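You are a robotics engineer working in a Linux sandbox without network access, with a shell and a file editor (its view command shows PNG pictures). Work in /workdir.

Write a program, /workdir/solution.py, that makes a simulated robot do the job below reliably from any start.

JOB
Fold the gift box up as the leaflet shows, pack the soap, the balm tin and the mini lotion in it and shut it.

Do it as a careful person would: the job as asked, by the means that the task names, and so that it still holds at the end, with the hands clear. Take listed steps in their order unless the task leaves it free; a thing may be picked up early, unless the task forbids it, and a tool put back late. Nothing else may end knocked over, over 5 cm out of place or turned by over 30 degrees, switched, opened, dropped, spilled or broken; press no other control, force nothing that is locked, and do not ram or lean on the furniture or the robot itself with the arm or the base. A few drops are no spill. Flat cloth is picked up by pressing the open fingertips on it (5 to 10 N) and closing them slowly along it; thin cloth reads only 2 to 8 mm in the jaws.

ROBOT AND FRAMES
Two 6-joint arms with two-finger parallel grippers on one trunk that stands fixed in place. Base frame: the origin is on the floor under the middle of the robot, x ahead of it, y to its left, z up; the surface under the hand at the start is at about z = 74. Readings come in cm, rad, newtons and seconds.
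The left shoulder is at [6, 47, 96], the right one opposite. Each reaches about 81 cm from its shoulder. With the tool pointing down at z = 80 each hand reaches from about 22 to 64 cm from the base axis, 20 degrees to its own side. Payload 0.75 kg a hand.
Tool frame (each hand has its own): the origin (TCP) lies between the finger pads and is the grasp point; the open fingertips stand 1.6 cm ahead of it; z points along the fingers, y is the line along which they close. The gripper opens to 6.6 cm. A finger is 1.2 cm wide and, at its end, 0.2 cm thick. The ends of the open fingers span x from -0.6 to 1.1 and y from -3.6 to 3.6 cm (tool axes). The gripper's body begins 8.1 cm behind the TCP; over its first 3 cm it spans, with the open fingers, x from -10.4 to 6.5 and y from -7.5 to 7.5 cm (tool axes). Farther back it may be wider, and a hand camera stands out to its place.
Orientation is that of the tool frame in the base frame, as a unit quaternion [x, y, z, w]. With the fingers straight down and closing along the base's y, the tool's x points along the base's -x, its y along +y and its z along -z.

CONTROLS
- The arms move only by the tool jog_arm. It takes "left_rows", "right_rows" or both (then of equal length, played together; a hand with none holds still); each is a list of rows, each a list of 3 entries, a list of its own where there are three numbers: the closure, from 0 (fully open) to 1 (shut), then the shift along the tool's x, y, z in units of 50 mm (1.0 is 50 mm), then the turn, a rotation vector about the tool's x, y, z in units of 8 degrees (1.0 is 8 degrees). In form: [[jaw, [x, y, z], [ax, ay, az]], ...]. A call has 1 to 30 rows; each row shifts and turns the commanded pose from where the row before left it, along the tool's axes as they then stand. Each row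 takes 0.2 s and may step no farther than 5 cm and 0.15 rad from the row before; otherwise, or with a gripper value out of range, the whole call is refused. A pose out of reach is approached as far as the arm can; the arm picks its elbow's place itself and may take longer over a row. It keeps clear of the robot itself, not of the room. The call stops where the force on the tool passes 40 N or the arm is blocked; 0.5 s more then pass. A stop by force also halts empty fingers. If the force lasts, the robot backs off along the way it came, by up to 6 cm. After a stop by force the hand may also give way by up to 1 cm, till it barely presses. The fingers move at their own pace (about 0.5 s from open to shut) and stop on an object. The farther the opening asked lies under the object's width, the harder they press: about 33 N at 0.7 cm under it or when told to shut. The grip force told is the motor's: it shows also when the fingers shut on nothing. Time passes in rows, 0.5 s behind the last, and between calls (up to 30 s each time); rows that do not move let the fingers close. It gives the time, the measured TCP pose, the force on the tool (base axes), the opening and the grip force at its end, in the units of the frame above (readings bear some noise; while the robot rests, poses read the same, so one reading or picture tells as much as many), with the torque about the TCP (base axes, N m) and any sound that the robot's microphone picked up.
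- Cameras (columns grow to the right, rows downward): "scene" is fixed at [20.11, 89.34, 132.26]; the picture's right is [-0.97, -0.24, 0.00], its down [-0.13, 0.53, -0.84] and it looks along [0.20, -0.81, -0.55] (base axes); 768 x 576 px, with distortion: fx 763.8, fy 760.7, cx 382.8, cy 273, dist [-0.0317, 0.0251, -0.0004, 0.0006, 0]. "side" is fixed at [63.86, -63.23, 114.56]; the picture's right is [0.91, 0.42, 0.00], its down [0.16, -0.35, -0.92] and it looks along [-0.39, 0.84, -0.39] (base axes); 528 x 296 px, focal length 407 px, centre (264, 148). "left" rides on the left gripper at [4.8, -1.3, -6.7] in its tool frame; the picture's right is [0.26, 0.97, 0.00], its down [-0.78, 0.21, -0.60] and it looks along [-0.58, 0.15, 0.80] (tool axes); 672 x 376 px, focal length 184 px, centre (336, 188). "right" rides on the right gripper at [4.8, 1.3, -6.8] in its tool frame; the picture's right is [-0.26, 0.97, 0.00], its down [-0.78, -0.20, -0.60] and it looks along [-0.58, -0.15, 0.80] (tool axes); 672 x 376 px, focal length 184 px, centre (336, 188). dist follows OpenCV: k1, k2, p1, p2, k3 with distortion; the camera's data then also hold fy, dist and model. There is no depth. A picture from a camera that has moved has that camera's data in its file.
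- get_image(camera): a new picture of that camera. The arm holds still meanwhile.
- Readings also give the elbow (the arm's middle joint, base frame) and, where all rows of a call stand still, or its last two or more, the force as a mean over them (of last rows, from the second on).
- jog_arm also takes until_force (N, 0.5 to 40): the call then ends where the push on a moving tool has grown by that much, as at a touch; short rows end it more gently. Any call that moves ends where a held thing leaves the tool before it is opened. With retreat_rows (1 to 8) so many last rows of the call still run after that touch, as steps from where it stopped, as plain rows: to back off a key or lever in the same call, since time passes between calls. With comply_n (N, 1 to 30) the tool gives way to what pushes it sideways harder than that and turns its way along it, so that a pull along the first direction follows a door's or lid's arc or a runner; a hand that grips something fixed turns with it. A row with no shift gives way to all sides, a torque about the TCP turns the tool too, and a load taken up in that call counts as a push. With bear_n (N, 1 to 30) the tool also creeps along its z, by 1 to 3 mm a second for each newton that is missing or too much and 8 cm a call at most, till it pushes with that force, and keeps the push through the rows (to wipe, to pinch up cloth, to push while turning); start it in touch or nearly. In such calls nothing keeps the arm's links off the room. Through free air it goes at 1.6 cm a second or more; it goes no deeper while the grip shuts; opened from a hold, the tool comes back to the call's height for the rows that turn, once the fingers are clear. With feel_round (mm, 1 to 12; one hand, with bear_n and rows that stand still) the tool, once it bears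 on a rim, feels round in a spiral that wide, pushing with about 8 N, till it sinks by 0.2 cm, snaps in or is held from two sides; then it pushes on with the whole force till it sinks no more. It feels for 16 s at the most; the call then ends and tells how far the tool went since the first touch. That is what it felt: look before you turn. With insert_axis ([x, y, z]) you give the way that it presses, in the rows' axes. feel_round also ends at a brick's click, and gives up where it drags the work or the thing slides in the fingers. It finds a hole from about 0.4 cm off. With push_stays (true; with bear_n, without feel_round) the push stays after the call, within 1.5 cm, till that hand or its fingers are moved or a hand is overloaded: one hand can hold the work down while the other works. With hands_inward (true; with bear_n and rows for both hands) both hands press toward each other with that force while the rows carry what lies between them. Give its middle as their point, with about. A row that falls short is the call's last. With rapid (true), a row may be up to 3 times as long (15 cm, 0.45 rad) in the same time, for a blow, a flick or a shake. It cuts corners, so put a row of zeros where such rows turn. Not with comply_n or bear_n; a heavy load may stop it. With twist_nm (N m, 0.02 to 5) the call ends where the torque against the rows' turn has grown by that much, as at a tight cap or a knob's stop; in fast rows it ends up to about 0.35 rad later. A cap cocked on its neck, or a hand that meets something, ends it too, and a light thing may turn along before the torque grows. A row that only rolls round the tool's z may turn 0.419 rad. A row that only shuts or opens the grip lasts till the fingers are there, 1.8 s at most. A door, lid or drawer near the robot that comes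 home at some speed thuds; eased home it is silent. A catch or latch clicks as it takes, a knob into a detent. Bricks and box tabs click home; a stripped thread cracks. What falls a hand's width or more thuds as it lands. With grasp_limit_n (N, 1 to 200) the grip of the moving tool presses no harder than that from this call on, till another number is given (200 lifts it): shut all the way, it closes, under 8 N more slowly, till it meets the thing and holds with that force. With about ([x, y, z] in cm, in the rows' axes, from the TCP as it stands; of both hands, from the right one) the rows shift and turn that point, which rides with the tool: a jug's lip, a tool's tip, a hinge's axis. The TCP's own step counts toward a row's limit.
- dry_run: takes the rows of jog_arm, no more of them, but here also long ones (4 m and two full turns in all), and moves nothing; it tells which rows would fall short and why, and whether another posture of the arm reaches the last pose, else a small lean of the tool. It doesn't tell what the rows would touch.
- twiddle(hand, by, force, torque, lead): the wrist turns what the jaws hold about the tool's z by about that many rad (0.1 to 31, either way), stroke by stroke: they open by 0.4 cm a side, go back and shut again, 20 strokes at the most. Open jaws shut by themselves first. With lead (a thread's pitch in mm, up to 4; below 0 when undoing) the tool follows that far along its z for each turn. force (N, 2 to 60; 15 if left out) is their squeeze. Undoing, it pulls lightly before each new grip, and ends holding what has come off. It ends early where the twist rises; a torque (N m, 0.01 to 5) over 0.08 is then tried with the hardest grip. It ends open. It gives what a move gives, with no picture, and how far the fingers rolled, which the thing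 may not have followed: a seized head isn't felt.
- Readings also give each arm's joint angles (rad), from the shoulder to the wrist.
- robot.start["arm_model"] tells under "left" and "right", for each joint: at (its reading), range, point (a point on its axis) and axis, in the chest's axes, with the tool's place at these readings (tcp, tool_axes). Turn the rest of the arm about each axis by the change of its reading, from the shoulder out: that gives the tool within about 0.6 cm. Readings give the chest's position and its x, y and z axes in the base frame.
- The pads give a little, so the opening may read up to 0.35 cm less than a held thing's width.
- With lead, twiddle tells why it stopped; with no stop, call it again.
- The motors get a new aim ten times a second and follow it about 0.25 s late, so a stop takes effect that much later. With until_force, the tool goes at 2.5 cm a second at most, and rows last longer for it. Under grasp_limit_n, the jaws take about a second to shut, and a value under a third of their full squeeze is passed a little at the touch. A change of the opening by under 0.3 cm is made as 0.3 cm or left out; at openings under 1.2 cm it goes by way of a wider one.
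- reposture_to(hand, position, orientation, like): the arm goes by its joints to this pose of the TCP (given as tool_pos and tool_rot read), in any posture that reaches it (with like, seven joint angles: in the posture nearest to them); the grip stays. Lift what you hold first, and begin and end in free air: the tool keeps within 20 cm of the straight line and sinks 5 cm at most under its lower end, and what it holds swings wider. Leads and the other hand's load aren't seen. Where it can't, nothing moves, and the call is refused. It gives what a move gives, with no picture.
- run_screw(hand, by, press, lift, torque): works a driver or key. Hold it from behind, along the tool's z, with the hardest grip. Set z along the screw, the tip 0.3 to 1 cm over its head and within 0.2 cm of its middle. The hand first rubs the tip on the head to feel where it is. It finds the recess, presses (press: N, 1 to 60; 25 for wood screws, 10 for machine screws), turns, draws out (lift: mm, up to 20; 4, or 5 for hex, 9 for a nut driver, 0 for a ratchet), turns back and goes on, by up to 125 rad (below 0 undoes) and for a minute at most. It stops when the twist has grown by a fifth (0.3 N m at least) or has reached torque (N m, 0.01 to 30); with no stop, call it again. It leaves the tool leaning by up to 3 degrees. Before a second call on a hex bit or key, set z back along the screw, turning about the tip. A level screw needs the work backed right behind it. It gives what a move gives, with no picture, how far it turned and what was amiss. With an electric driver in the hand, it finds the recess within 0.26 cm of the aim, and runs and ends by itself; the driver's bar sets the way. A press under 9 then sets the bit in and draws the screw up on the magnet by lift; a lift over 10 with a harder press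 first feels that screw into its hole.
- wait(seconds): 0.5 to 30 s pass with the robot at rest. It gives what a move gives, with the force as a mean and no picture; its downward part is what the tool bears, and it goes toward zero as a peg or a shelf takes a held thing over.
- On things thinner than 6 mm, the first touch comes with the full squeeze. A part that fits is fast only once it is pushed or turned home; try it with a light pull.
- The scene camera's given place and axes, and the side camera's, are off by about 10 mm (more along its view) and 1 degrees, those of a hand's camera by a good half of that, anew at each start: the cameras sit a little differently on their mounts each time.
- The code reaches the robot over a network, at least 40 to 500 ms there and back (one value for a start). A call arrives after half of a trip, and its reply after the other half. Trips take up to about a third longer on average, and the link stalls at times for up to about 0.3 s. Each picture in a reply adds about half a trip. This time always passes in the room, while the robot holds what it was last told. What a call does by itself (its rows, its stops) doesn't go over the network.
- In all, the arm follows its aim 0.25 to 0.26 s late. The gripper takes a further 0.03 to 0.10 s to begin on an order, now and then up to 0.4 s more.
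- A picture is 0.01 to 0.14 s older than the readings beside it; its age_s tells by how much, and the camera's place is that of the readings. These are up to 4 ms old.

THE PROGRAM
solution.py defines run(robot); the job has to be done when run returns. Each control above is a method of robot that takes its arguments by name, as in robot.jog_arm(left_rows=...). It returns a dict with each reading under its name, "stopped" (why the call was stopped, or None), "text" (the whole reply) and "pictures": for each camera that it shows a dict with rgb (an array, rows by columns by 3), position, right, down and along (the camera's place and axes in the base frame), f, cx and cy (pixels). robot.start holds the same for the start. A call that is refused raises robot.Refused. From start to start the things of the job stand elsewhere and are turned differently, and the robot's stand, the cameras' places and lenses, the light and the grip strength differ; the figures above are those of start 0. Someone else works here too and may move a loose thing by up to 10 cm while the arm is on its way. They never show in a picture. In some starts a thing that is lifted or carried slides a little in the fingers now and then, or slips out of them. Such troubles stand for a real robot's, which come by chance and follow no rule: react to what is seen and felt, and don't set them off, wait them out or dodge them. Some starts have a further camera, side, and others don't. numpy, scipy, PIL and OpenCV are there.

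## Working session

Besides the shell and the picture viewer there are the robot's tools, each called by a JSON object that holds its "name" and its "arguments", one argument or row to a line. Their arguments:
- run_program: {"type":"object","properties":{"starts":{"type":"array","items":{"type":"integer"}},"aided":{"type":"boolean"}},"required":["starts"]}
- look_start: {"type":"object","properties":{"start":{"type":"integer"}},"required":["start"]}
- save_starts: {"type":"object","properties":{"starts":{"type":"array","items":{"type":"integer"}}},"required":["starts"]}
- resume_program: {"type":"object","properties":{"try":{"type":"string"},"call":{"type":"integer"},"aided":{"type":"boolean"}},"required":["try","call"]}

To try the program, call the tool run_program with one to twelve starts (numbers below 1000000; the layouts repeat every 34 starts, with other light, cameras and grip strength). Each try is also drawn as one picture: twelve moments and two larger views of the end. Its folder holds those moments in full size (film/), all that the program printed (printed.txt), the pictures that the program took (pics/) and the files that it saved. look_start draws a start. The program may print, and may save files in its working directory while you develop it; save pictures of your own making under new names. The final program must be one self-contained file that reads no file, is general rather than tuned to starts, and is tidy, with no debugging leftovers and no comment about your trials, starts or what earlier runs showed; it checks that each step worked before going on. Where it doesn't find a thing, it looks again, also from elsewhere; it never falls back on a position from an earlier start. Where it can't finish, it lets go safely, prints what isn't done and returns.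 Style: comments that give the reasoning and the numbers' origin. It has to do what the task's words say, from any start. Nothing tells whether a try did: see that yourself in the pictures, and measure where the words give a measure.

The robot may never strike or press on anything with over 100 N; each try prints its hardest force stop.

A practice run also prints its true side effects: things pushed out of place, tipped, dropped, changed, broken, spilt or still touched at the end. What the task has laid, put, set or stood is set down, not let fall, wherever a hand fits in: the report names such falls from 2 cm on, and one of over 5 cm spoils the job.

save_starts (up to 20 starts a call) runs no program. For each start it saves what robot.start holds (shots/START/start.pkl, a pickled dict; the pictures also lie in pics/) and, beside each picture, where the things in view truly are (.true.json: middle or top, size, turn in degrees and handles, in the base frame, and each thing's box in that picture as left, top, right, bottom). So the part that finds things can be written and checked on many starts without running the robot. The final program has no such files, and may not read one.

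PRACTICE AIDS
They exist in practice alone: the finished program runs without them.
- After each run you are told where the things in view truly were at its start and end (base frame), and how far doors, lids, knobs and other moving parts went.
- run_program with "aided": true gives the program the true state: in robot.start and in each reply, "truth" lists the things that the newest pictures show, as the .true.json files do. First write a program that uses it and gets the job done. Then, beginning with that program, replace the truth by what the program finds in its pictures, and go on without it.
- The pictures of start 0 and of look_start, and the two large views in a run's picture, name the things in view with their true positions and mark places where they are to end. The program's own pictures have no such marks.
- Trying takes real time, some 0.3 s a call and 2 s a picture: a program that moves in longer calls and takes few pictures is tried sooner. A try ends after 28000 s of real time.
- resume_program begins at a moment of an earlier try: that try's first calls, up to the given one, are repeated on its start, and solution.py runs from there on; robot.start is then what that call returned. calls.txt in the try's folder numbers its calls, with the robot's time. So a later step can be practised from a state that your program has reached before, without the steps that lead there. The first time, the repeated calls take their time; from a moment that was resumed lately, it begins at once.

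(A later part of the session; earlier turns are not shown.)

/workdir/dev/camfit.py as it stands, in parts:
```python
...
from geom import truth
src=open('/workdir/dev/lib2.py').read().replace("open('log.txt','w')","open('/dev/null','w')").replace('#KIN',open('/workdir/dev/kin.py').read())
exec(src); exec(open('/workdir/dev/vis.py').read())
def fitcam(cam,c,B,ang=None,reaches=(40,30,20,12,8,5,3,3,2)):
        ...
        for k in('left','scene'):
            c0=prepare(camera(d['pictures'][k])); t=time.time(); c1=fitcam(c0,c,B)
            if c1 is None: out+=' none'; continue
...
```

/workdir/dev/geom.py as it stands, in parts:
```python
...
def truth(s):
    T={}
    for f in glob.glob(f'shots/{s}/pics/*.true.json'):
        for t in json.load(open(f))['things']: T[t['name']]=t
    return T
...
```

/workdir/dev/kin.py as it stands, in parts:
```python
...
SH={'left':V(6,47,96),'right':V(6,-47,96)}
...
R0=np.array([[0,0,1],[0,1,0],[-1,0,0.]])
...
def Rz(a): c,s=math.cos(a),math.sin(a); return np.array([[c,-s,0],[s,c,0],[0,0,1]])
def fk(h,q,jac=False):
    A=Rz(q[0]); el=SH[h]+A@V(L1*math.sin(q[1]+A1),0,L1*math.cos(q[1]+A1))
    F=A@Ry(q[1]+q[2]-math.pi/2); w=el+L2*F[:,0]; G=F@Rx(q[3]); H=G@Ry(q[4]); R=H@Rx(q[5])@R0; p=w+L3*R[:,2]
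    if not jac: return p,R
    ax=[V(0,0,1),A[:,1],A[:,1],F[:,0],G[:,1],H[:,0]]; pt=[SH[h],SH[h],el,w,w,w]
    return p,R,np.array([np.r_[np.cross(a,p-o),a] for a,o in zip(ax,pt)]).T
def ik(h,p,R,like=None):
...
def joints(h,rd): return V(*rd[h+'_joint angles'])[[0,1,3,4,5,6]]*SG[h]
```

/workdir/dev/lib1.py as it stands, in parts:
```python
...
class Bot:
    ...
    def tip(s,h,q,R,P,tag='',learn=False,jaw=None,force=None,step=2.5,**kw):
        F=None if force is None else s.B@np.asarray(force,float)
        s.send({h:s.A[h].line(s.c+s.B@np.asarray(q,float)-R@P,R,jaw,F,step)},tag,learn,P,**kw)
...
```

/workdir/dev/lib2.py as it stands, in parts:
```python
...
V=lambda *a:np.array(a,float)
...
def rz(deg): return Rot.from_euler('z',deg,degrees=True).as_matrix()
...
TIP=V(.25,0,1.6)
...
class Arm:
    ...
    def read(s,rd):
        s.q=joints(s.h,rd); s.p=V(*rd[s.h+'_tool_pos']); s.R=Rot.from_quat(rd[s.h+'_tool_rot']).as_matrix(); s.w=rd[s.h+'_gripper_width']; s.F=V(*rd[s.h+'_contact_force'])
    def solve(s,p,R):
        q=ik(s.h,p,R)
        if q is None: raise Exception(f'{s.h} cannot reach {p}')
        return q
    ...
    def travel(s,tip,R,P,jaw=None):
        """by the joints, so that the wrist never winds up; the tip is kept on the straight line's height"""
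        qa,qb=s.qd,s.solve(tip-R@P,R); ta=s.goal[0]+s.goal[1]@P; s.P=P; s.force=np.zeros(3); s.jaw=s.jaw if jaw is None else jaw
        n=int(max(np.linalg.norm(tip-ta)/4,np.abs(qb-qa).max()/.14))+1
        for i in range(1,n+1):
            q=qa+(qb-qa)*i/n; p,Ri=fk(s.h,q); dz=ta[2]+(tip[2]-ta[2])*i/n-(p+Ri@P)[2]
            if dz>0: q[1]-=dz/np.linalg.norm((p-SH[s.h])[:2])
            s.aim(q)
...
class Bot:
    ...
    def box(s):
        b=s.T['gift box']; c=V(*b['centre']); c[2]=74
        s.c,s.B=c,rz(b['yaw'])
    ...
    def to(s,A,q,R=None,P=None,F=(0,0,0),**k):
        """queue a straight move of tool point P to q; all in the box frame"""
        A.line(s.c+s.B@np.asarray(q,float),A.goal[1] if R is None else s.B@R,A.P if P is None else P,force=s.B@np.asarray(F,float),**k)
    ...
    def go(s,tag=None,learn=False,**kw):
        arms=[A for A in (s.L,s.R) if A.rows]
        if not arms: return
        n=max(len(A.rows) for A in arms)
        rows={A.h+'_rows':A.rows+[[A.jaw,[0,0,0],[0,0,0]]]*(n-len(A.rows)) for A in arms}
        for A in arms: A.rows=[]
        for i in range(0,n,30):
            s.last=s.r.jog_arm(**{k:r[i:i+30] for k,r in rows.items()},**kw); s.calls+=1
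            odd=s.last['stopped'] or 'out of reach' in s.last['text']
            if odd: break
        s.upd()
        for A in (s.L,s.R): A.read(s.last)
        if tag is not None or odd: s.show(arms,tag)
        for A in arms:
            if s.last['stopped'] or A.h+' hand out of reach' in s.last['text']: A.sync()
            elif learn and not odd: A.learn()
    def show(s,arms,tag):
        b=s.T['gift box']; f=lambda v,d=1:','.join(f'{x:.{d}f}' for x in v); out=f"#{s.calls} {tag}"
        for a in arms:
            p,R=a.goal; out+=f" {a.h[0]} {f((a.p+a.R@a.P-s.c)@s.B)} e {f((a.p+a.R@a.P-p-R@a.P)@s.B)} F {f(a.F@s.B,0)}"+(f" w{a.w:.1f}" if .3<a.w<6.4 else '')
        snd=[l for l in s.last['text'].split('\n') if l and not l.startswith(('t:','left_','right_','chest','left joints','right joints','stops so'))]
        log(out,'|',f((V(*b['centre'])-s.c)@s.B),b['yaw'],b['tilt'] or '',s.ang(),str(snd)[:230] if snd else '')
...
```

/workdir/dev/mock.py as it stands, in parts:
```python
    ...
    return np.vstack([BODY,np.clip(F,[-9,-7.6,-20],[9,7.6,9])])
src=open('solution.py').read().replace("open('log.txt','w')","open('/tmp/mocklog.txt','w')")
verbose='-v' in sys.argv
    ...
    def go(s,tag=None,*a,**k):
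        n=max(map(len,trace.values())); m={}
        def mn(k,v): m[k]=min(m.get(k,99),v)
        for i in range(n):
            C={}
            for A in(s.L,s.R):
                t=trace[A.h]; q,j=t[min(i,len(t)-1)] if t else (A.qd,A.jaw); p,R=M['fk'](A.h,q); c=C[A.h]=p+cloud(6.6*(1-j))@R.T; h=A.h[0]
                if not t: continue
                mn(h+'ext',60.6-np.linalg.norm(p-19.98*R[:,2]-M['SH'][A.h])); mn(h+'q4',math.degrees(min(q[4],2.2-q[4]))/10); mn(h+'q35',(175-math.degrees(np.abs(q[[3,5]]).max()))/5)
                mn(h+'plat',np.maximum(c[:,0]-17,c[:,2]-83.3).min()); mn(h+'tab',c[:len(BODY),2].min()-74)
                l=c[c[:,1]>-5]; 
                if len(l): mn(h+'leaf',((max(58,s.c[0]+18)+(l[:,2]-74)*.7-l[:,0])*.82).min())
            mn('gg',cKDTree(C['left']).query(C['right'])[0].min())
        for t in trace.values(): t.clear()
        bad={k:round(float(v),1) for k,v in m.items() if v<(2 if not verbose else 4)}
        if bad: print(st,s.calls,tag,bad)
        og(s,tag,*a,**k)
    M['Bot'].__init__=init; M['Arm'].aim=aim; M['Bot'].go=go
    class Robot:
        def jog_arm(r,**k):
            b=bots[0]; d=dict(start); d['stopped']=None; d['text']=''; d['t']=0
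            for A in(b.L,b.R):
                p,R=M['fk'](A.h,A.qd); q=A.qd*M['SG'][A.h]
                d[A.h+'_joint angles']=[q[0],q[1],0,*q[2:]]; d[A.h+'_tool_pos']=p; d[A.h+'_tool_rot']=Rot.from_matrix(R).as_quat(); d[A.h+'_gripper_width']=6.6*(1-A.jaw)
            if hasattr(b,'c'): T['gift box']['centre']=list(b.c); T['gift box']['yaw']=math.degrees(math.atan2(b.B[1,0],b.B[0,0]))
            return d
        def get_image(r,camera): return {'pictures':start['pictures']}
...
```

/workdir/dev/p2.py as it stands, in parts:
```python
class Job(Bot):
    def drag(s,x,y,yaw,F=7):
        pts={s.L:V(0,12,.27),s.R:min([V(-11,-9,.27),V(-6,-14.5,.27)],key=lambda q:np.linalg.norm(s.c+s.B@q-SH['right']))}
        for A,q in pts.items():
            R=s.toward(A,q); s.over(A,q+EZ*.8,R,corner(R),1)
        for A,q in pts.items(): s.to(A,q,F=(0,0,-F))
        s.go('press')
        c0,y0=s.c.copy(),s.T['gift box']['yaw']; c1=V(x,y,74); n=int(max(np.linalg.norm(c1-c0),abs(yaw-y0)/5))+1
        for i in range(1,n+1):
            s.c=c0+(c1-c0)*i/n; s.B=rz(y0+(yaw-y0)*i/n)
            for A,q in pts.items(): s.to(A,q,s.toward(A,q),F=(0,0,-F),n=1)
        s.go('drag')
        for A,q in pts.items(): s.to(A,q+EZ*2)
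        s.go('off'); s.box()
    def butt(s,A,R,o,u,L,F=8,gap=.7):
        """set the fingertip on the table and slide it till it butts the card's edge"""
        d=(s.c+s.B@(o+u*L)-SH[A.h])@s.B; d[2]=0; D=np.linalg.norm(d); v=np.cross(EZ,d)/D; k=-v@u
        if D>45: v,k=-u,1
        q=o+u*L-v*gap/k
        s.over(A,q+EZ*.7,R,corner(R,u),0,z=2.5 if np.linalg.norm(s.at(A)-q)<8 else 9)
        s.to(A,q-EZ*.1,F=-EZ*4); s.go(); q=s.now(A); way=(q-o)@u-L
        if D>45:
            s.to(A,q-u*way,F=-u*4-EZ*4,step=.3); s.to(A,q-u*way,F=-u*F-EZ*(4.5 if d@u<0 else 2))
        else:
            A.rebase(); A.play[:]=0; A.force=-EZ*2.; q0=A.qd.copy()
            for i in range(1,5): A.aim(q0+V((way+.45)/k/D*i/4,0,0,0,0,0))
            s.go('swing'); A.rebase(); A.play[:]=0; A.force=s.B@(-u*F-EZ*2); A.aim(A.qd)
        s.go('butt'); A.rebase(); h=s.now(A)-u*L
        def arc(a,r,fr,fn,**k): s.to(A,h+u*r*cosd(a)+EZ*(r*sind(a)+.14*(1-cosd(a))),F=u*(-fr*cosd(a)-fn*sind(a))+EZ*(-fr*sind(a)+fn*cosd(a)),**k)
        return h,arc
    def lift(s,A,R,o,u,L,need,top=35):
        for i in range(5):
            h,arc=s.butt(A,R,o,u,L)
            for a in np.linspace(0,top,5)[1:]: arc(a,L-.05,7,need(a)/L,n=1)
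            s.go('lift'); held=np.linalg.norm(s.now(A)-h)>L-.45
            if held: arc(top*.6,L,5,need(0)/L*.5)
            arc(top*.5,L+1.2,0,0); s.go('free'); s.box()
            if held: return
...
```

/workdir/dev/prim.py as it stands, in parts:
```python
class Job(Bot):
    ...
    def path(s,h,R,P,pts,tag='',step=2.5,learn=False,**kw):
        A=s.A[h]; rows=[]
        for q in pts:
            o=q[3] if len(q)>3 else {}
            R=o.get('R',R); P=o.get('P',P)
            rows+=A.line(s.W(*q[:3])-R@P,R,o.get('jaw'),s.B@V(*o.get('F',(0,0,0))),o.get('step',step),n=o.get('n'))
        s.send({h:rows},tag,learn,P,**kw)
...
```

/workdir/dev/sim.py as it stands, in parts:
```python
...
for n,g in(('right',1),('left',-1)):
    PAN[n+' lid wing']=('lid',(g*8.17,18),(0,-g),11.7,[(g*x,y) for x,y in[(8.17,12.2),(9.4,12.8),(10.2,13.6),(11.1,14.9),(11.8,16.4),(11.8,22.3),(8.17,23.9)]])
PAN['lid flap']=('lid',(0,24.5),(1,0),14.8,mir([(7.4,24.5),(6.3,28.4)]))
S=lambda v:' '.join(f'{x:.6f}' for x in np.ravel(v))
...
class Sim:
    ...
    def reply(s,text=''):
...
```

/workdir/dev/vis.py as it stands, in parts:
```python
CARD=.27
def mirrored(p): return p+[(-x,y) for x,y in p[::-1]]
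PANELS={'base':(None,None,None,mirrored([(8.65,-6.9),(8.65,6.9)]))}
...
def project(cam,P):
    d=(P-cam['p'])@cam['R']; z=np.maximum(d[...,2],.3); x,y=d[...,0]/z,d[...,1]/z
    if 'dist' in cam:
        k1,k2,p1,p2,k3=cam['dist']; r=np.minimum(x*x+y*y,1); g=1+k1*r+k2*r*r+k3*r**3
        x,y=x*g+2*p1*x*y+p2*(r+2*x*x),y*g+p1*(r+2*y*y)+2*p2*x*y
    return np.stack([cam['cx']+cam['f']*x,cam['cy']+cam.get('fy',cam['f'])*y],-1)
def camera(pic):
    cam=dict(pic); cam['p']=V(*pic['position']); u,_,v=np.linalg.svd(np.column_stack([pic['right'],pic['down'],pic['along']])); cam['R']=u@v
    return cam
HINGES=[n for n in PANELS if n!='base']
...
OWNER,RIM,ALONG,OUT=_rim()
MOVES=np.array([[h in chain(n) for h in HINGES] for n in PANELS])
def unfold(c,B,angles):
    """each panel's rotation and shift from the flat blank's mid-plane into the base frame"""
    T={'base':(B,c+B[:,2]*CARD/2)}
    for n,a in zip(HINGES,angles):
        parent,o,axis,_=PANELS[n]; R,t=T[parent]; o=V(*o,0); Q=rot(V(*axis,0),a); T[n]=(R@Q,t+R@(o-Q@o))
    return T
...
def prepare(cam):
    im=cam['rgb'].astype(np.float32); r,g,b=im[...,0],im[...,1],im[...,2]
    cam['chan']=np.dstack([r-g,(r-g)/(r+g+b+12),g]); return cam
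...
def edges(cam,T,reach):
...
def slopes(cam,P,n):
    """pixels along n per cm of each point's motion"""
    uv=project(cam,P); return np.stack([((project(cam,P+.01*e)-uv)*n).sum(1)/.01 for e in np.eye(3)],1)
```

```bash
cd /workdir
cat >> dev/vis.py <<'EOF'
def turn(w): return Rot.from_rotvec(w).as_matrix()
class World:
    """state: per arm 6 joint offsets, 3 shift, 6 mount; scene camera 6; box 6; hinges 14; the picture's own 6"""
    AT={'left':0,'right':15,'scene':30}; BOX=36; FOLD=42; OWN=56
    def __init__(s,start):
        arm=np.r_[np.radians([1.5,1.2,1.5,3.5,2,2.5]),.25,.25,.4,[.45]*3,[.009]*3]
        s.x=np.zeros(62); s.x[s.BOX+2]=TABLE
        s.P=np.diag(np.r_[arm,arm,[1.2]*3,[.015]*3,3,3,.02,.001,.001,.1,[.1]*14,[1]*6]**2); s.mount={}; s.tuning=True
        for h in('left','right'):
            cam=camera(start['pictures'][h]); p,R=fk(h,joints(h,start)); s.mount[h]=((cam['p']-p)@R,R.T@cam['R'])
    @property
    def c(s): return s.x[s.BOX:s.BOX+3].copy()
    @property
    def yaw(s): return math.degrees(s.x[s.BOX+5])
    def angle(s,n): return s.x[s.FOLD+HINGES.index(n)]
    def expect(s,i,value,spread):
        if value is not None: s.x[i]=value
        s.P[i,:]=0; s.P[:,i]=0; s.P[i,i]=spread**2
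    def fold(s,n,value,spread): s.expect(s.FOLD+HINGES.index(n),value,spread)
    def moved(s,cm,deg,c=None,yaw=None):
        for k in(0,1): s.expect(s.BOX+k,None if c is None else c[k],cm)
        s.expect(s.BOX+5,None if yaw is None else math.radians(yaw),math.radians(deg))
    def frames(s,x=None):
        x=s.x if x is None else x; b=x[s.BOX:s.FOLD]
        return unfold(b[:3],turn(V(b[3],b[4],0))@Rz(b[5]),x[s.FOLD:s.OWN])
    def place(s,cam,x):
        """the camera where the state puts it, and how its place and turn depend on the state"""
        h=cam['name']; i=s.AT[h]; A=np.zeros((6,len(x))); A[:,s.OWN:]=np.eye(6)
        if h=='scene':
            p,R=cam['p0']+x[i:i+3],turn(x[i+3:i+6])@cam['R0']; A[:,i:i+6]=np.eye(6)
        else:
            t,Q,J=fk(h,cam['q']+x[i:i+6],True); m,M=s.mount[h]; r=Q@(m+x[i+9:i+12]); p,R=t+x[i+6:i+9]+r,Q@turn(x[i+12:i+15])@M
            J[:3]+=np.cross(J[3:].T,r).T; A[:,i:i+6]=J; A[:3,i+6:i+9]=np.eye(3); A[:3,i+9:i+12]=Q; A[3:,i+12:i+15]=Q
        return dict(cam,p=p+x[s.OWN:s.OWN+3],R=turn(x[s.OWN+3:])@R),A
    def view(s,name,reply):
        cam=prepare(camera(reply['pictures'][name])); cam.update(name=name,p0=cam['p'],R0=cam['R'])
        if name!='scene': cam['q']=joints(name,reply)
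        s.x[s.OWN:]=0
        return s.place(cam,s.x)[0]
    def fit(s,cam,reaches=(14,9,6,4,3,2)):
        own=V(.07,.07,.07,.002,.002,.002)*(.3 if cam['name']=='scene' else 1)
        for k in range(6): s.expect(s.OWN+k,0,own[k])
        free=np.arange(0 if s.tuning else s.BOX,len(s.x)); x=s.x.copy(); W=np.linalg.inv(s.P[np.ix_(free,free)])
        for reach in reaches:
            cam,A=s.place(cam,x); T=s.frames(x); i,P,uv,n,off,ok=edges(cam,T,reach)
            if ok.sum()<20: return 0
            tried=len(i); i,P,n,off=i[ok],P[ok],n[ok],off[ok]; G=slopes(cam,P,n)
            J=-np.c_[G,np.cross(P-cam['p'],G)]@A; J[:,s.BOX:s.FOLD]=np.c_[G,np.cross(P-x[s.BOX:s.BOX+3],G)]
            for k,h in enumerate(HINGES):
                R,t=T[h]; _,o,axis,_=PANELS[h]
                J[:,s.FOLD+k]=MOVES[OWNER[i],k]*(np.cross(P-t-R@V(*o,0),G)@R@V(*axis,0))*math.pi/180
            J=J[:,free]; d=np.zeros(len(free)); noise=max(.5,reach/4)
            for _ in range(5):
                w=1/(1+((off-J@d)/noise/1.5)**2)/(2*noise)**2; H=J.T@(J*w[:,None])+W; d=np.linalg.solve(H,J.T@(w*off)-W@(x-s.x)[free])
            x[free]+=d
        good=np.abs(off-J@d)<1; s.seen=np.bincount(OWNER[i[good]],minlength=len(PANELS)); s.share=good.sum()/len(good); s.tried=tried
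        s.cam=s.place(cam,x)[0]
        if good.sum()<20 or s.share<.7: return 0
        s.x=x; s.P[np.ix_(free,free)]=np.linalg.inv(H)
        return good.sum()
    def find_blank(s,cam):
        """the blank's outline, slid and turned over a map of the red on the table"""
        step=.5; xs,ys=np.arange(0,90,step),np.arange(-35,75,step); G=np.stack([*np.meshgrid(xs,ys),np.full((len(ys),len(xs)),TABLE+CARD)],-1)
        uv=project(cam,G).astype(np.float32); chan=cv2.remap(cam['chan'],uv[...,0],uv[...,1],cv2.INTER_LINEAR)
        vote=(chan[...,1]>.2).astype(np.float32)-((chan[...,1]<.12)&(chan[...,2]>45)); best=(0,)
        for yaw in range(-180,180,3):
            shape=np.zeros((131,131),np.uint8)
            for *_,poly in PANELS.values(): cv2.fillConvexPoly(shape,np.rint((np.array(poly)@rz(yaw)[:2,:2].T/step+65)*8).astype(np.int32),1,shift=3)
            score=cv2.filter2D(vote,-1,2.*shape-cv2.dilate(shape,np.ones((7,7))),borderType=cv2.BORDER_CONSTANT)/shape.sum(); k=np.unravel_index(score.argmax(),score.shape)
            if score[k]>best[0]: best=(score[k],G[k],yaw)
        if best[0]<.4: return False
        s.moved(3,6,best[1],best[2]); return s.fit(cam,(30,20,12,8,5,3,2))>80
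EOF
sed -i 's/^CARD=.27/CARD=.27; TABLE=74./' dev/vis.py
cat > /tmp/a.py <<'EOF'
import sys,time; sys.path.insert(0,'dev')
from camfit import *
E=[]
for s in range(34):
    d=pickle.load(open(f'shots/{s}/start.pkl','rb')); b=truth(s)['gift box']; w=World(d); t=time.time()
    ok=w.find_blank(w.view('scene',d)); e0=np.r_[w.c[:2]-b['centre'][:2],w.yaw-b['yaw']]
    n=[w.fit(w.view(h,d),(50,40,30,20,12,8,5,3,2)) for h in('left','right')]
    E.append(np.r_[e0,w.c[:2]-b['centre'][:2],w.yaw-b['yaw']])
    if not ok or n[0]<100 or s<3: print(s,ok,n,E[-1],round(time.time()-t,1))
print(np.abs(E).max(0),np.std(E,0))
for s in (33,8,3):
    d=pickle.load(open(f'shots/{s}/start.pkl','rb')); b=truth(s)['gift box']; w=World(d); w.find_blank(w.view('scene',d))
    D=pickle.load(open(f'runs/016_start{s}/cal.pkl','rb'))[1:]; L=[x for x in D if x['k']=='left']; R=[x for x in D if x['k']=='right']; X=[]
    for l,r in zip(L,R):
        n=[w.fit(w.view(x['k'],dict(x['rd'],pictures={x['k']:x['pic']})),(50,40,30,20,12,8,5,3,2)) for x in(l,r)]; X.append(w.x.copy())
    def tips(x):
        o=[]
        for h,DD in(('left',L),('right',R)):
            i=w.AT[h]; o.append([(lambda p,R:np.r_[(p+R@TIP+x[i+6:i+9]-x[36:39])@Rz(x[41]),np.degrees(R[2])])(*fk(h,joints(h,a['rd'])+x[i:i+6])) for a in DD])
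        return np.array(o)
    print(s,w.c[:2]-b['centre'][:2],round(w.yaw-b['yaw'],2),w.x[6:9],w.x[21:24])
    for k in(1,3,5,8,12): e=tips(X[k])-tips(X[-1]); print('  ',k+1,np.sqrt((e**2).mean(1)).ravel())
EOF
python3 /tmp/a.py
```

```text
0 True [np.int64(155), np.int64(105)] [0.19 0.04 0.46 0.18 0.06 0.61] 1.0
1 True [np.int64(203), np.int64(129)] [1.19 1.11 0.73 0.26 0.12 0.55] 0.8
2 True [np.int64(254), np.int64(85)] [ 2.44 -0.47 -0.35  1.25 -0.22 -0.46] 0.8
[2.44 1.87 1.34 1.26 1.03 1.2 ] [0.9  0.88 0.61 0.47 0.33 0.5 ]
33 [ 0.33 -0.01] -0.11 [ 0.01  0.01 -0.16] [-0.07  0.01  0.07]
   2 [0.03 0.15 0.37 0.08 0.07 0.02 0.14 0.08 0.26 0.35 0.37 0.16]
   4 [0.05 0.1  0.16 0.09 0.06 0.04 0.06 0.11 0.07 0.14 0.16 0.07]
   6 [0.02 0.08 0.16 0.14 0.11 0.05 0.03 0.05 0.02 0.06 0.07 0.03]
   9 [0.02 0.04 0.09 0.05 0.05 0.03 0.02 0.03 0.02 0.06 0.07 0.03]
   13 [0.01 0.01 0.   0.02 0.01 0.01 0.02 0.01 0.02 0.03 0.03 0.01]
8 [-0.35  0.31] -0.61 [ 0.06 -0.06 -0.36] [-0.   -0.01 -0.27]
   2 [0.18 0.2  0.26 0.25 0.25 0.03 0.45 0.21 0.19 0.3  0.34 0.34]
   4 [0.03 0.05 0.03 0.19 0.18 0.07 0.01 0.05 0.03 0.07 0.12 0.08]
   6 [0.02 0.03 0.04 0.05 0.06 0.03 0.07 0.04 0.   0.05 0.08 0.04]
   9 [0.02 0.01 0.03 0.02 0.01 0.   0.04 0.03 0.05 0.04 0.06 0.03]
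   13 [0.01 0.02 0.01 0.02 0.02 0.01 0.02 0.01 0.01 0.02 0.03 0.03]
3 [ 0.1  -0.45] -0.14 [-0.08  0.17 -0.15] [ 0.08 -0.06 -0.04]
   2 [0.12 0.09 0.06 0.17 0.14 0.11 0.28 0.2  0.34 0.57 0.52 0.35]
   4 [0.09 0.04 0.12 0.15 0.22 0.05 0.13 0.18 0.21 0.22 0.18 0.06]
   6 [0.05 0.07 0.08 0.18 0.14 0.07 0.04 0.09 0.12 0.1  0.08 0.03]
   9 [0.02 0.01 0.02 0.09 0.11 0.04 0.01 0.05 0.08 0.04 0.04 0.02]
   13 [0.02 0.02 0.04 0.06 0.05 0.03 0.02 0.03 0.06 0.04 0.03 0.01]
```

```bash
cd /workdir; cat > dev/lib3.py <<'EOF'
import numpy as np, cv2, pickle, math
from scipy.spatial.transform import Rotation as Rot
np.set_printoptions(precision=2, suppress=True, linewidth=200)
V=lambda *a:np.array(a,float)
def unit(v):
    v=np.asarray(v,float); return v/np.linalg.norm(v)
def frame(z,x):
    z=unit(z); x=np.asarray(x,float); x=unit(x-z*(x@z)); return np.column_stack([x,np.cross(z,x),z])
def framey(z,y):
    z=unit(z); y=np.asarray(y,float); y=unit(y-z*(y@z)); return np.column_stack([np.cross(y,z),y,z])
def rz(deg): return Rz(math.radians(deg))
def rot(ax,deg): return cv2.Rodrigues(unit(ax)*math.radians(deg))[0]
cosd=lambda a:math.cos(math.radians(a)); sind=lambda a:math.sin(math.radians(a))
EX,EY,EZ=np.eye(3)
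_log=open('log.txt','w')
def log(*a): print(*a,file=_log,flush=True)
#KIN
#VIS
HALF=V(.0028,.013,.007,.0045,.003,.0055)
STIFF=V(88,250,220,50,80,15)
TIP=V(.25,0,1.6)
class Stuck(Exception): pass
def sag(q): return V(0,-.023-.028*(math.sin(q[1]+A1)-.6),-.0065,0,-.003,0)
def lean(lx,ly,x=None,y=None):
    z=-unit(V(math.tan(math.radians(lx)),math.tan(math.radians(ly)),1))
    return frame(z,x) if x is not None else framey(z,y)
def corner(R,side=None,w=6.6):
    x=.25+.6*np.clip(-R[2,0]*5,-1,1)
    return V(x,0 if side is None else np.sign(R[:,1]@side)*w/2,1.6)
class Arm:
    def __init__(s,h,rd,world):
        s.h=h; s.world=world; s.read(rd); s.bias=np.zeros(6); s.sync(); s.qc=s.q+sag(s.q); s.jaw=max(0,min(1,1-s.w/6.6)); s.rows=[]; s.P=TIP
    def errors(s): i=World.AT[s.h]; return s.world.x[i:i+6],s.world.x[i+6:i+9]
    def pose(s,q): dq,dp=s.errors(); p,R=fk(s.h,q+dq); return p+dp,R
    @property
    def goal(s): return s.pose(s.qd)
    @property
    def here(s): return s.pose(s.q)
    def sync(s): s.qd=s.q.copy(); s.qc=s.q.copy(); s.play=np.zeros(6); s.force=np.zeros(3)
    def rebase(s): s.qd=s.q.copy()
    def read(s,rd): s.q=joints(s.h,rd); s.w=rd[s.h+'_gripper_width']; s.F=V(*rd[s.h+'_contact_force'])
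    def solve(s,p,R):
        dq,dp=s.errors(); q=ik(s.h,p-dp,R)
        if q is None: raise Stuck(f'the {s.h} hand cannot reach {p}')
        return q-dq
    def aim(s,q):
        s.play=np.clip(s.play+(q-s.qd)/0.002,-1,1); s.qd=q; p,R,J=fk(s.h,q,True)
        qc=q+sag(q)+s.bias+HALF*s.play+J.T@np.r_[s.force/100,np.cross(R@s.P/100,s.force)]/STIFF
        p0,Ra=fk(s.h,s.qc); p1,Rb=fk(s.h,qc); s.qc=qc; w=Rot.from_matrix(Ra.T@Rb).as_rotvec()
        n=int(max(np.linalg.norm(p1-p0)/4.9,np.linalg.norm(w)/.148))+1
        for i in range(n): s.rows.append([float(s.jaw),((Ra@turn(w*i/n)).T@(p1-p0)/5/n).tolist(),(w/n/math.radians(8)).tolist()])
    def line(s,tip,R,P,jaw=None,force=(0,0,0),step=2.5,n=None):
        p0,Ra=s.goal; t0=p0+Ra@P; s.P=P; f0=s.force; f1=np.asarray(force,float); j0=s.jaw; j1=j0 if jaw is None else jaw
        w=Rot.from_matrix(Ra.T@R).as_rotvec()
        n=n or max(1,int(math.ceil(max(np.linalg.norm(tip-t0)/step,np.linalg.norm(w)/.13,np.linalg.norm(f1-f0)/5))))
        for i in range(1,n+1):
            u=i/n; Ri=Ra@turn(w*u); s.force=f0+(f1-f0)*u; s.jaw=j0+(j1-j0)*u
            s.aim(s.solve(t0+(tip-t0)*u-Ri@P,Ri))
    def travel(s,tip,R,P,jaw=None):
        """by the joints, so that the wrist never winds up; the tip is kept on the straight line's height"""
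        qa,qb=s.qd,s.solve(tip-R@P,R); p,Ra=s.goal; ta=p+Ra@P; s.P=P; s.force=np.zeros(3); s.jaw=s.jaw if jaw is None else jaw
        n=int(max(np.linalg.norm(tip-ta)/4,np.abs(qb-qa).max()/.14))+1
        for i in range(1,n+1):
            q=qa+(qb-qa)*i/n; p,Ri=s.pose(q); dz=ta[2]+(tip[2]-ta[2])*i/n-(p+Ri@P)[2]
            if dz>0: q[1]-=dz/np.linalg.norm((p-SH[s.h])[:2])
            s.aim(q)
    def learn(s):
        if np.linalg.norm(s.here[0]-s.goal[0])<3: s.bias+=(s.qd-s.q)*np.where(np.abs(s.play)>.9,1,.5)
SHORT=lambda n:''.join(w[0] for w in n.split()).replace('ff','F',1) if 0 else ''.join(w[0] for w in n.split())
class Bot:
    def __init__(s,robot):
        s.r=robot; s.last=robot.start; s.W=World(s.last); s.L,s.R=[Arm(h,s.last,s.W) for h in ('left','right')]; s.T={}; s.upd(s.last); s.calls=0; s.adopt(); s.t0=None
    def upd(s,r):
        for t in r.get('truth',[]) or []: s.T[t['name'].replace('gift box ','').replace('right','far').replace('left','near').replace('lid wing','wing').replace('tuck ','').replace('lid flap','flap')]=t
    def adopt(s): s.c,s.B=s.W.c,rz(s.W.yaw)
    def ang(s): return ' '.join(f"{SHORT(n)}={t['now']:.0f}" for n,t in sorted(s.T.items()) if 'now' in t and abs(t['now'])>2.5)
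    def to(s,A,q,R=None,P=None,F=(0,0,0),**k):
        """queue a straight move of tool point P to q; all in the box frame"""
        A.line(s.c+s.B@np.asarray(q,float),A.goal[1] if R is None else s.B@R,A.P if P is None else P,force=s.B@np.asarray(F,float),**k)
    def at(s,A,P=None): p,R=A.goal; return (p+R@(A.P if P is None else P)-s.c)@s.B
    def now(s,A,P=None): p,R=A.here; return (p+R@(A.P if P is None else P)-s.c)@s.B
    def go(s,tag=None,learn=False,**kw):
        arms=[A for A in (s.L,s.R) if A.rows]
        if not arms: return
        n=max(len(A.rows) for A in arms)
        rows={A.h+'_rows':A.rows+[[A.jaw,[0,0,0],[0,0,0]]]*(n-len(A.rows)) for A in arms}
        for A in arms: A.rows=[]
        for i in range(0,n,30):
            s.last=s.r.jog_arm(**{k:r[i:i+30] for k,r in rows.items()},**kw); s.calls+=1
            odd=s.last['stopped'] or 'out of reach' in s.last['text']
            if odd: break
        s.upd(s.last)
        for A in (s.L,s.R): A.read(s.last)
        if tag is not None or odd: s.show(arms,tag)
        for A in arms:
            if s.last['stopped'] or A.h+' hand out of reach' in s.last['text']: A.sync()
            elif learn and not odd: A.learn()
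    def truth(s):
        if 'gift box' not in s.T: return ''
        b=s.T['gift box']; e=V(*b['centre'][:2],b['yaw'])-V(*s.c[:2],math.degrees(math.atan2(s.B[1,0],s.B[0,0])))
        if s.t0 is not None: e-=s.t0
        return ','.join(f'{x:.1f}' for x in e)+(f" T{b['tilt']}" if b['tilt'] else '')+' '+s.ang()
    def show(s,arms,tag):
        f=lambda v,d=1:','.join(f'{x:.{d}f}' for x in v); out=f"#{s.calls} {tag}"
        for a in arms: out+=f" {a.h[0]} {f(s.now(a))} e {f(s.now(a)-s.at(a))} F {f(a.F@s.B,0)}"+(f" w{a.w:.1f}" if .2<a.w<6.4 else '')
        snd=[l for l in s.last['text'].split('\n') if l and not l.startswith(('t:','left_','right_','chest','left joints','right joints','stops so'))]
        log(out,'|',s.truth(),str(snd)[:200] if snd else '')
    def see(s,name,reaches=(14,9,6,4,3,2)):
        r=s.r.get_image(camera=name); s.calls+=1; s.upd(r); W=s.W; cam=W.view(name,r); n=W.fit(cam,reaches); s.adopt()
        if not W.tuning or not n: log(f"#{s.calls} see {name} n{n} {W.share:.2f}",' '.join(f'{SHORT(h)}={W.angle(h):.0f}' for h in HINGES if abs(W.angle(h))>2.5),'|',s.truth())
        pickle.dump((W.x,W.P,W.mount,W.tuning,[(A.bias,A.qd,A.qc,A.play,A.force,A.jaw,A.P) for A in(s.L,s.R)],s.t0,s.T),open(f'w{s.calls}.pkl','wb'))
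        return n
    def up(s,A,z=9):
        q=s.at(A,TIP); s.to(A,(q[0],q[1],max(z,q[2])),P=TIP)
    def over(s,A,q,R,P,jaw,z=9):
        s.up(A,z); a=s.at(A,TIP)
        if A is s.L and a[0]*q[0]<-9 and min(a[1],q[1])<4: A.travel(s.c+s.B@V(0,6,z),s.B@R,P,jaw)
        A.travel(s.c+s.B@V(q[0],q[1],max(z,q[2]+1.5)),s.B@R,P,jaw); s.to(A,(q[0],q[1],q[2]+1.5)); s.go(learn=True)
        s.to(A,q); s.go(learn=True)
    def toward(s,A,q,deg=None):
        d=SH[A.h]-s.c-s.B@V(*q); d[2]=0; D=np.linalg.norm(d); d=unit(d)@s.B
        deg=np.interp(D,[50,58,65,70,75],[0,15,28,40,50]) if deg is None else deg
        return frame(-EZ*cosd(deg)-d*sind(deg),d)
    def hold(s,A,x,y,R,F=16):
        s.over(A,(x,y,1.1),R,corner(R),1); s.to(A,(x,y,.27),F=(0,0,-F)); s.go('hold')
    def park(s,A,z=12):
        s.up(A,z); A.travel(V(32,40 if A is s.L else -22,98),frame([0,0,-1],[-1,0,0]),TIP); s.go(learn=True)
    def survey(s):
        W=s.W; wide=(50,36,24,16,10,6,4,3,2)
        if not W.find_blank(W.view('scene',s.last)): raise Stuck('no blank')
        for h in('left','right'): W.fit(W.view(h,s.last),wide)
        s.adopt(); s.park(s.R)
        for A,poses in((s.L,[(40,20,90,0,0,180),(44,16,82,10,25,270),(32,14,84,-7,36,270),(34,20,81,0,30,180),(38,30,84,0,20,90),(48,18,84,-15,-10,20),(42,32,82,15,-10,90),(48,24,82,-20,0,180)]),
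                       (s.R,[(36,0,90,0,-15,180),(40,8,82,-25,-30,200),(38,10,82,-15,-42,270),(42,6,86,-5,-40,270),(30,4,81,12,-25,270),(36,6,84,-15,-25,100),(40,4,84,-30,-10,180),(32,8,82,0,-35,180)])):
            for i,(x,y,z,lx,ly,hd) in enumerate(poses):
                A.travel(V(x,y,z),lean(lx,ly,x=rz(hd)@EX),TIP,0); s.go(learn=True); s.see(A.h,wide if i<3 else wide[3:])
            s.park(A)
        s.see('scene'); W.tuning=False
        if 'gift box' in s.T: b=s.T['gift box']; s.t0=V(*b['centre'][:2],0)-V(*s.c[:2],0)
        log('cal',np.degrees(W.x[:6]).round(1),W.x[6:12],np.degrees(W.x[15:21]).round(1),W.x[21:27],s.t0)
    def restore(s,path):
        W=s.W; W.x,W.P,W.mount,W.tuning,arms,s.t0,T=pickle.load(open(path,'rb')); s.T={**T,**s.T}; s.adopt(); s.calls=int(path.split('/w')[-1][:-4])
        for A,a in zip((s.L,s.R),arms): A.bias,A.qd,A.qc,A.play,A.force,A.jaw,A.P=a
EOF
cat > dev/mk.sh <<'EOF'
#!/bin/bash
# mk.sh exp.py : build solution.py from the dev library and an experiment
cd /workdir; python3 - "$@" <<'EOP'
import sys,re,base64,pickle,numpy as np
s=open('dev/lib3.py').read().replace('#KIN',open('dev/kin.py').read()).replace('#VIS',open('dev/vis.py').read())+''.join(open(f).read() for f in sys.argv[1:])
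for p in re.findall(r"restore\('([^']+)'\)",s):
    s=s.replace("pickle.load(open(path,'rb'))","pickle.loads(__import__('base64').b64decode(%r))"%base64.b64encode(open(p,'rb').read()).decode())
open('solution.py','w').write(s)
EOP
EOF
python3 - <<'EOF'
s=open('/workdir/dev/mock.py').read()
s=s.replace("p,R=M['fk'](A.h,q); c=","p,R=A.pose(q); c=")
s=s.replace("M['Bot'].__init__=init;","""def see(s,name,*a):
        s.W.share=1; s.adopt(); return 200
    def find(w,cam):
        b=T['gift box']; w.moved(1,1,b['centre'],b['yaw']); return True
    M['Bot'].see=see; M['World'].find_blank=find; M['World'].fit=lambda *a:200; M['Bot'].__init__=init;""")
open('/workdir/dev/mock.py','w').write(s)
s=open('/workdir/dev/camfit.py').read()
s=s.replace("lib2.py","lib3.py").replace("exec(src); exec(open('/workdir/dev/vis.py').read())","exec(src.replace('#VIS',open('/workdir/dev/vis.py').read()))")
open('/workdir/dev/camfit.py','w').write(s)
s=open('/workdir/dev/p2.py').read()
s=s.replace("c0,y0=s.c.copy(),s.T['gift box']['yaw']","c0,y0=s.c.copy(),s.W.yaw").replace("s.go('off'); s.box()","s.go('off'); s.W.moved(2,8,c1,yaw); s.see('left',(30,20,12,8,5,3,2))").replace("s.go('free'); s.box()","s.go('free')")
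open('/workdir/dev/p3.py','w').write(s)
EOF
cat > dev/e13.py <<'EOF'
def run(robot):
    b=Job(robot); L,R=b.L,b.R; b.survey()
    b.drag(40,21,-5); b.up(L,12); b.go()
    b.hold(R,-1,-5,lean(-15,-42,x=-EY),20); b.W.moved(.5,2); b.see('left'); b.see('scene')
    Rm=lean(-7,36,x=-EY)
    h,arc=b.butt(L,Rm,V(-8.65,-2,0),-EX,4.76); b.W.moved(.3,1); b.see('left'); b.see('scene')
    for a in np.linspace(0,35,5)[1:]: arc(a,4.7,7,.355*(.45*a+14)/4.8,n=1)
    b.go('lift'); b.W.fold('near side',25,20); b.see('left')
EOF
dev/mk.sh dev/p3.py dev/e13.py; python3 dev/mock.py 33 8 2| head -20
```

```text
33 30 None {'gg': 0.3}
8 24 drag {'rplat': 1.5}
8 25 off {'rplat': 1.5}
8 30 None {'gg': 0.3}
2 30 None {'gg': 0.3}
```

```bash
cd /workdir; python3 - <<'EOF'
s=open('/workdir/dev/mock.py').read()
s=s.replace("mn('gg',cKDTree(C['left']).query(C['right'])[0].min())","""dd=cKDTree(C['left']).query(C['right'])[0]
            if dd.min()<m.get('gg',99): where=(f'{i}/{n}',((C['right'][dd.argmin()]-s.c)@s.B).round())
            mn('gg',dd.min())""").replace("if bad: print(st,s.calls,tag,bad)","if bad: print(st,s.calls,tag,bad,*(where if 'gg' in bad else ()))")
open('/workdir/dev/mock.py','w').write(s)
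EOF
python3 dev/mock.py 33 -v
```

```text
33 0 None {'rq4': 3.4}
33 3 None {'lq4': 2.5}
33 4 None {'lq4': 2.6}
33 5 None {'lq4': 3.5}
33 8 None {'lq4': 3.7}
33 9 None {'lq4': 4.0}
33 11 None {'rq4': 2.7}
33 12 None {'rq4': 2.1}
33 13 None {'rq4': 2.7}
33 15 None {'rq4': 3.6}
33 16 None {'rq4': 3.8}
33 17 None {'rq4': 3.3}
33 18 None {'rq4': 3.6}
33 21 None {'rplat': 3.0}
33 22 None {'rplat': 2.2}
33 23 press {'rplat': 2.2}
33 24 drag {'lq4': 3.8, 'rplat': 2.6}
33 25 off {'lq4': 3.9}
33 27 None {'rext': 3.6, 'rq4': 2.4}
33 28 None {'rext': 3.5, 'rq4': 2.3, 'rtab': 2.9}
33 29 hold {'rext': 3.5, 'rq4': 2.2, 'rtab': 2.1}
33 30 None {'lq4': 2.7, 'lplat': 3.4, 'gg': 0.3} 13/22 [-6. -4. 15.]
33 31 None {'lq4': 2.8, 'lplat': 3.4, 'ltab': 3.7, 'gg': 3.5} 0/1 [-7. -3. 15.]
33 32 None {'lq4': 2.9, 'lplat': 3.3, 'ltab': 2.9, 'gg': 4.0} 0/1 [-7. -3. 15.]
33 33 swing {'lq4': 2.9, 'lplat': 3.6, 'ltab': 2.9, 'gg': 3.8} 1/4 [-7. -3. 15.]
33 34 butt {'lq4': 2.9, 'ltab': 2.9, 'gg': 3.9} 0/1 [-7. -3. 15.]
33 35 lift {'lq4': 2.8, 'ltab': 3.6, 'gg': 2.0} 3/4 [-7. -3. 15.]
```

```bash
cd /workdir; sed -i 's/    Rm=lean(-7,36,x=-EY)$/    Rm=lean(-7,36,x=-EY); L.travel(b.c+b.B@V(-14,8,9),b.B@Rm,corner(Rm,-EX),0)/' dev/e13.py; dev/mk.sh dev/p3.py dev/e13.py; python3 dev/mock.py 33
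```

```text
33 30 None {'gg': 1.4} 19/23 [-6. -3. 16.]
```

{"name": "run_program", "arguments": {
  "starts": [33],
  "aided": true
}}

```text
start 33: the program crashed; ended at 4 s after 3 calls; force stops 0; side effects: none; picture: runs/017_start33/film.png
truly, at the start (base frame, cm): gift box middle [36.6, 10.9, 74.1], turned -13.0 degrees; soap middle [41.5, -20.7, 75.9], turned 107.0 degrees; gift box inside top [36.7, 11.1, 74.3], turned -13.0 degrees; balm tin middle [50.0, -18.1, 75.8], turned 91.0 degrees; mini lotion middle [58.8, -17.5, 75.9], turned -174.0 degrees; gift box front wall middle [34.5, 1.8, 74.1], turned to -0.0 degrees (shut 90.0, open 0.0); gift box left side middle [25.9, 13.5, 74.1], turned to 0.0 degrees (shut 90.0, open 0.0); gift box wall top middle [33.8, -0.8, 74.1], turned to -0.0 degrees (shut 90.0, open 0.0); gift box back wall middle [38.8, 20.0, 74.1], turned to -0.0 degrees (shut 90.0, open 0.0); gift box left front ear middle [23.7, 4.2, 74.1], turned to -0.0 degrees (shut 90.0, open 0.0); gift box inner wall middle [33.2, -3.5, 74.1], turned to 0.0 degrees (shut 90.0, open 0.0); gift box left back ear middle [28.0, 22.5, 74.1], turned to 0.0 degrees (shut 90.0, open 0.0); gift box right side middle [47.4, 8.4, 74.1], turned to 0.0 degrees (shut 90.0, open 0.0); gift box right front ear middle [45.2, -0.9, 74.1], turned to -0.0 degrees (shut 90.0, open 0.0); gift box right back ear middle [49.5, 17.4, 74.1], turned to 0.0 degrees (shut 90.0, open 0.0); gift box lid middle [40.8, 28.5, 74.1], turned to -0.0 degrees (shut 90.0, open 0.0)
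truly, at the end (base frame, cm): gift box middle [36.6, 10.9, 74.1], turned -13.0 degrees; soap middle [41.5, -20.7, 75.9], turned 107.0 degrees; gift box inside top [36.7, 11.1, 74.3], turned -13.0 degrees; balm tin middle [50.0, -18.1, 75.8], turned 91.0 degrees; mini lotion middle [58.8, -17.5, 75.9], turned -174.0 degrees; gift box back wall middle [38.8, 20.0, 74.1], turned to -0.0 degrees (shut 90.0, open 0.0); gift box lid middle [40.8, 28.5, 74.1], turned to -0.0 degrees (shut 90.0, open 0.0); gift box right back ear middle [49.5, 17.4, 74.1], turned to 0.0 degrees (shut 90.0, open 0.0); gift box right lid wing middle [50.6, 26.5, 74.1], turned to 0.0 degrees (shut 90.0, open 0.0); gift box left back ear middle [28.0, 22.5, 74.1], turned to 0.0 degrees (shut 90.0, open 0.0); gift box right side middle [47.4, 8.4, 74.1], turned to 0.0 degrees (shut 90.0, open 0.0); gift box left lid wing middle [31.2, 31.1, 74.1], turned to 0.0 degrees (shut 90.0, open 0.0); gift box left side middle [25.9, 13.5, 74.1], turned to 0.0 degrees (shut 90.0, open 0.0); gift box lid flap middle [42.7, 36.7, 74.1], turned to 0.0 degrees (shut 90.0, open 0.0); gift box front wall middle [34.5, 1.8, 74.1], turned to -0.0 degrees (shut 90.0, open 0.0); gift box right front ear middle [45.2, -0.9, 74.1], turned to -0.0 degrees (shut 90.0, open 0.0)
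truly, parts that move: gift box front wall turns from 90 (shut) to 0 (open) degrees: -0 at the start, -0 to -0 on the way, -0 at the end; gift box left side turns from 90 (shut) to 0 (open) degrees: 0 at the start, 0 to 0 on the way, 0 at the end; gift box wall top turns from 90 (shut) to 0 (open) degrees: -0 at the start, -0 to -0 on the way, -0 at the end; gift box back wall turns from 90 (shut) to 0 (open) degrees: -0 at the start, -0 to -0 on the way, -0 at the end; gift box left front ear turns from 90 (shut) to 0 (open) degrees: -0 at the start, -0 to -0 on the way, -0 at the end; gift box inner wall turns from 90 (shut) to 0 (open) degrees: 0 at the start, 0 to 0 on the way, 0 at the end; gift box left back ear turns from 90 (shut) to 0 (open) degrees: 0 at the start, 0 to 0 on the way, 0 at the end; gift box right side turns from 90 (shut) to 0 (open) degrees: 0 at the start, 0 to 0 on the way, 0 at the end
Traceback (most recent call last):
  File "solution.py", line 413, in run
    b=Job(robot); L,R=b.L,b.R; b.survey()
                               ~~~~~~~~^^
  File "solution.py", line 317, in survey
    A.travel(V(x,y,z),lean(lx,ly,x=rz(hd)@EX),TIP,0); s.go(learn=True); s.see(A.h,wide if i<3 else wide[3:])
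                                                                        ~~~~~^^^^^^^^^^^^^^^^^^^^^^^^^^^^^^^
  File "solution.py", line 290, in see
    r=s.r.get_image(camera=name); s.calls+=1; s.upd(r); W=s.W; cam=W.view(name,r); n=W.fit(cam,reaches); s.adopt()
                                                                   ~~~~~~^^^^^^^^
  File "solution.py", line 163, in view
    if name!='scene': cam['q']=joints(name,reply)
                               ~~~~~~^^^^^^^^^^^^
  File "solution.py", line 43, in joints
    def joints(h,rd): return V(*rd[h+'_joint angles'])[[0,1,3,4,5,6]]*SG[h]
                                ~~^^^^^^^^^^^^^^^^^^^
KeyError: 'left_joint angles'
```

```bash
cd /workdir; cat $(dev/L)/log.txt | cut -c1-200; ls $(dev/L)/pics | tail -12
```

```text
000_left.json
000_left.png
000_right.json
000_right.png
000_scene.json
000_scene.png
000_side.json
000_side.png
003_left.json
003_left.png
```

```bash
cd /workdir; cat runs/017_start33/pics/003_left.json | tr -d ' \n' | cut -c1-500; echo; python3 - <<'EOF'
s=open('/workdir/dev/vis.py').read()
s=s.replace("if name!='scene': cam['q']=joints(name,reply)","if name!='scene': m,M=s.mount[name]; R=cam['R']@M.T; cam['q']=ik(name,cam['p']-R@m,R)")
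open('/workdir/dev/vis.py','w').write(s)
EOF
python3 /tmp/a.py | tail -6; sed -i 's/V(-14,8,9)/V(-14.5,8,6)/' dev/e13.py; sed -i 's/z=2.5 if np.linalg.norm(s.at(A)-q)<8 else 9/z=2.5 if np.linalg.norm(s.at(A)-q)<13 else 9/' dev/p3.py; dev/mk.sh dev/p3.py dev/e13.py; python3 dev/mock.py 33
```

```text
{"position":[35.4,19.1,97.97],"right":[-0.2056,0.9783,0.0258],"down":[0.7803,0.1479,0.6076],"along":[0.5907,0.1451,-0.7938],"f":183.5,"cx":336.0,"cy":188.0,"age_s":0.03}

3 [ 0.07 -0.35] 0.0 [-0.06  0.17 -0.27] [ 0.07 -0.06  0.05]
   2 [0.1  0.11 0.09 0.19 0.18 0.12 0.27 0.04 0.33 0.59 0.55 0.36]
   4 [0.1  0.06 0.03 0.18 0.18 0.04 0.11 0.12 0.13 0.18 0.16 0.06]
   6 [0.05 0.07 0.03 0.16 0.09 0.06 0.03 0.04 0.03 0.08 0.07 0.02]
   9 [0.03 0.01 0.04 0.05 0.04 0.02 0.01 0.02 0.04 0.03 0.03 0.02]
   13 [0.01 0.01 0.04 0.03 0.03 0.01 0.02 0.03 0.05 0.02 0.02 0.01]
```

{"name": "run_program", "arguments": {
  "starts": [33],
  "aided": true
}}

```text
start 33: the program ran to its end; ended at 86 s after 59 calls; force stops 0; side effects: gift is still touched; picture: runs/018_start33/film.png
truly, at the start (base frame, cm): gift box middle [36.6, 10.9, 74.1], turned -13.0 degrees; soap middle [41.5, -20.7, 75.9], turned 107.0 degrees; gift box inside top [36.7, 11.1, 74.3], turned -13.0 degrees; balm tin middle [50.0, -18.1, 75.8], turned 91.0 degrees; mini lotion middle [58.8, -17.5, 75.9], turned -174.0 degrees; gift box front wall middle [34.5, 1.8, 74.1], turned to -0.0 degrees (shut 90.0, open 0.0); gift box left side middle [25.9, 13.5, 74.1], turned to 0.0 degrees (shut 90.0, open 0.0); gift box wall top middle [33.8, -0.8, 74.1], turned to -0.0 degrees (shut 90.0, open 0.0); gift box back wall middle [38.8, 20.0, 74.1], turned to -0.0 degrees (shut 90.0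, open 0.0); gift box left front ear middle [23.7, 4.2, 74.1], turned to -0.0 degrees (shut 90.0, open 0.0); gift box inner wall middle [33.2, -3.5, 74.1], turned to 0.0 degrees (shut 90.0, open 0.0); gift box left back ear middle [28.0, 22.5, 74.1], turned to 0.0 degrees (shut 90.0, open 0.0); gift box right side middle [47.4, 8.4, 74.1], turned to 0.0 degrees (shut 90.0, open 0.0); gift box right front ear middle [45.2, -0.9, 74.1], turned to -0.0 degrees (shut 90.0, open 0.0); gift box right back ear middle [49.5, 17.4, 74.1], turned to 0.0 degrees (shut 90.0, open 0.0); gift box lid middle [40.8, 28.5, 74.1], turned to -0.0 degrees (shut 90.0, open 0.0)
truly, at the end (base frame, cm): gift box middle [41.3, 19.7, 74.1], turned -12.0 degrees; soap middle [41.5, -20.7, 75.9], turned 107.0 degrees; gift box inside top [41.3, 19.8, 74.3], turned -12.0 degrees; balm tin middle [50.0, -18.1, 75.8], turned 91.0 degrees; mini lotion middle [58.8, -17.5, 75.9], turned -174.0 degrees; gift box front wall middle [39.4, 10.5, 74.2], turned to 0.3 degrees (shut 90.0, open 0.0); gift box left side middle [30.4, 21.9, 74.1], turned to 0.0 degrees (shut 90.0, open 0.0); gift box wall top middle [38.8, 7.9, 74.2], turned to -0.1 degrees (shut 90.0, open 0.0); gift box inner wall middle [38.3, 5.2, 74.2], turned to 0.1 degrees (shut 90.0, open 0.0); gift box left front ear middle [28.5, 12.6, 74.2], turned to 0.1 degrees (shut 90.0, open 0.0); gift box left back ear middle [32.3, 31.0, 74.2], turned to 0.0 degrees (shut 90.0, open 0.0); gift box right front ear middle [50.1, 8.1, 74.2], turned to 0.1 degrees (shut 90.0, open 0.0); gift box back wall middle [43.2, 28.8, 74.1], turned to -0.0 degrees (shut 90.0, open 0.0); gift box right side middle [52.1, 17.4, 74.1], turned to 0.0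 degrees (shut 90.0, open 0.0); gift box left lid wing middle [35.2, 39.7, 74.2], turned to 0.1 degrees (shut 90.0, open 0.0); gift box right back ear middle [54.0, 26.5, 74.2], turned to 0.1 degrees (shut 90.0, open 0.0)
truly, parts that move: gift box front wall turns from 90 (shut) to 0 (open) degrees: -0 at the start, -0 to 0.3 on the way, 0.3 at the end; gift box left side turns from 90 (shut) to 0 (open) degrees: 0 at the start, 0 to 0.9 on the way, 0 at the end; gift box wall top turns from 90 (shut) to 0 (open) degrees: -0 at the start, -0.1 to -0 on the way, -0.1 at the end; gift box back wall turns from 90 (shut) to 0 (open) degrees: -0 at the start, -0 to -0 on the way, -0 at the end; gift box left front ear turns from 90 (shut) to 0 (open) degrees: -0 at the start, -0 to 0.1 on the way, 0.1 at the end; gift box inner wall turns from 90 (shut) to 0 (open) degrees: 0 at the start, 0 to 0.1 on the way, 0.1 at the end; gift box left back ear turns from 90 (shut) to 0 (open) degrees: 0 at the start, 0 to 0 on the way, 0 at the end; gift box right side turns from 90 (shut) to 0 (open) degrees: 0 at the start, 0 to 0 on the way, 0 at the end
```

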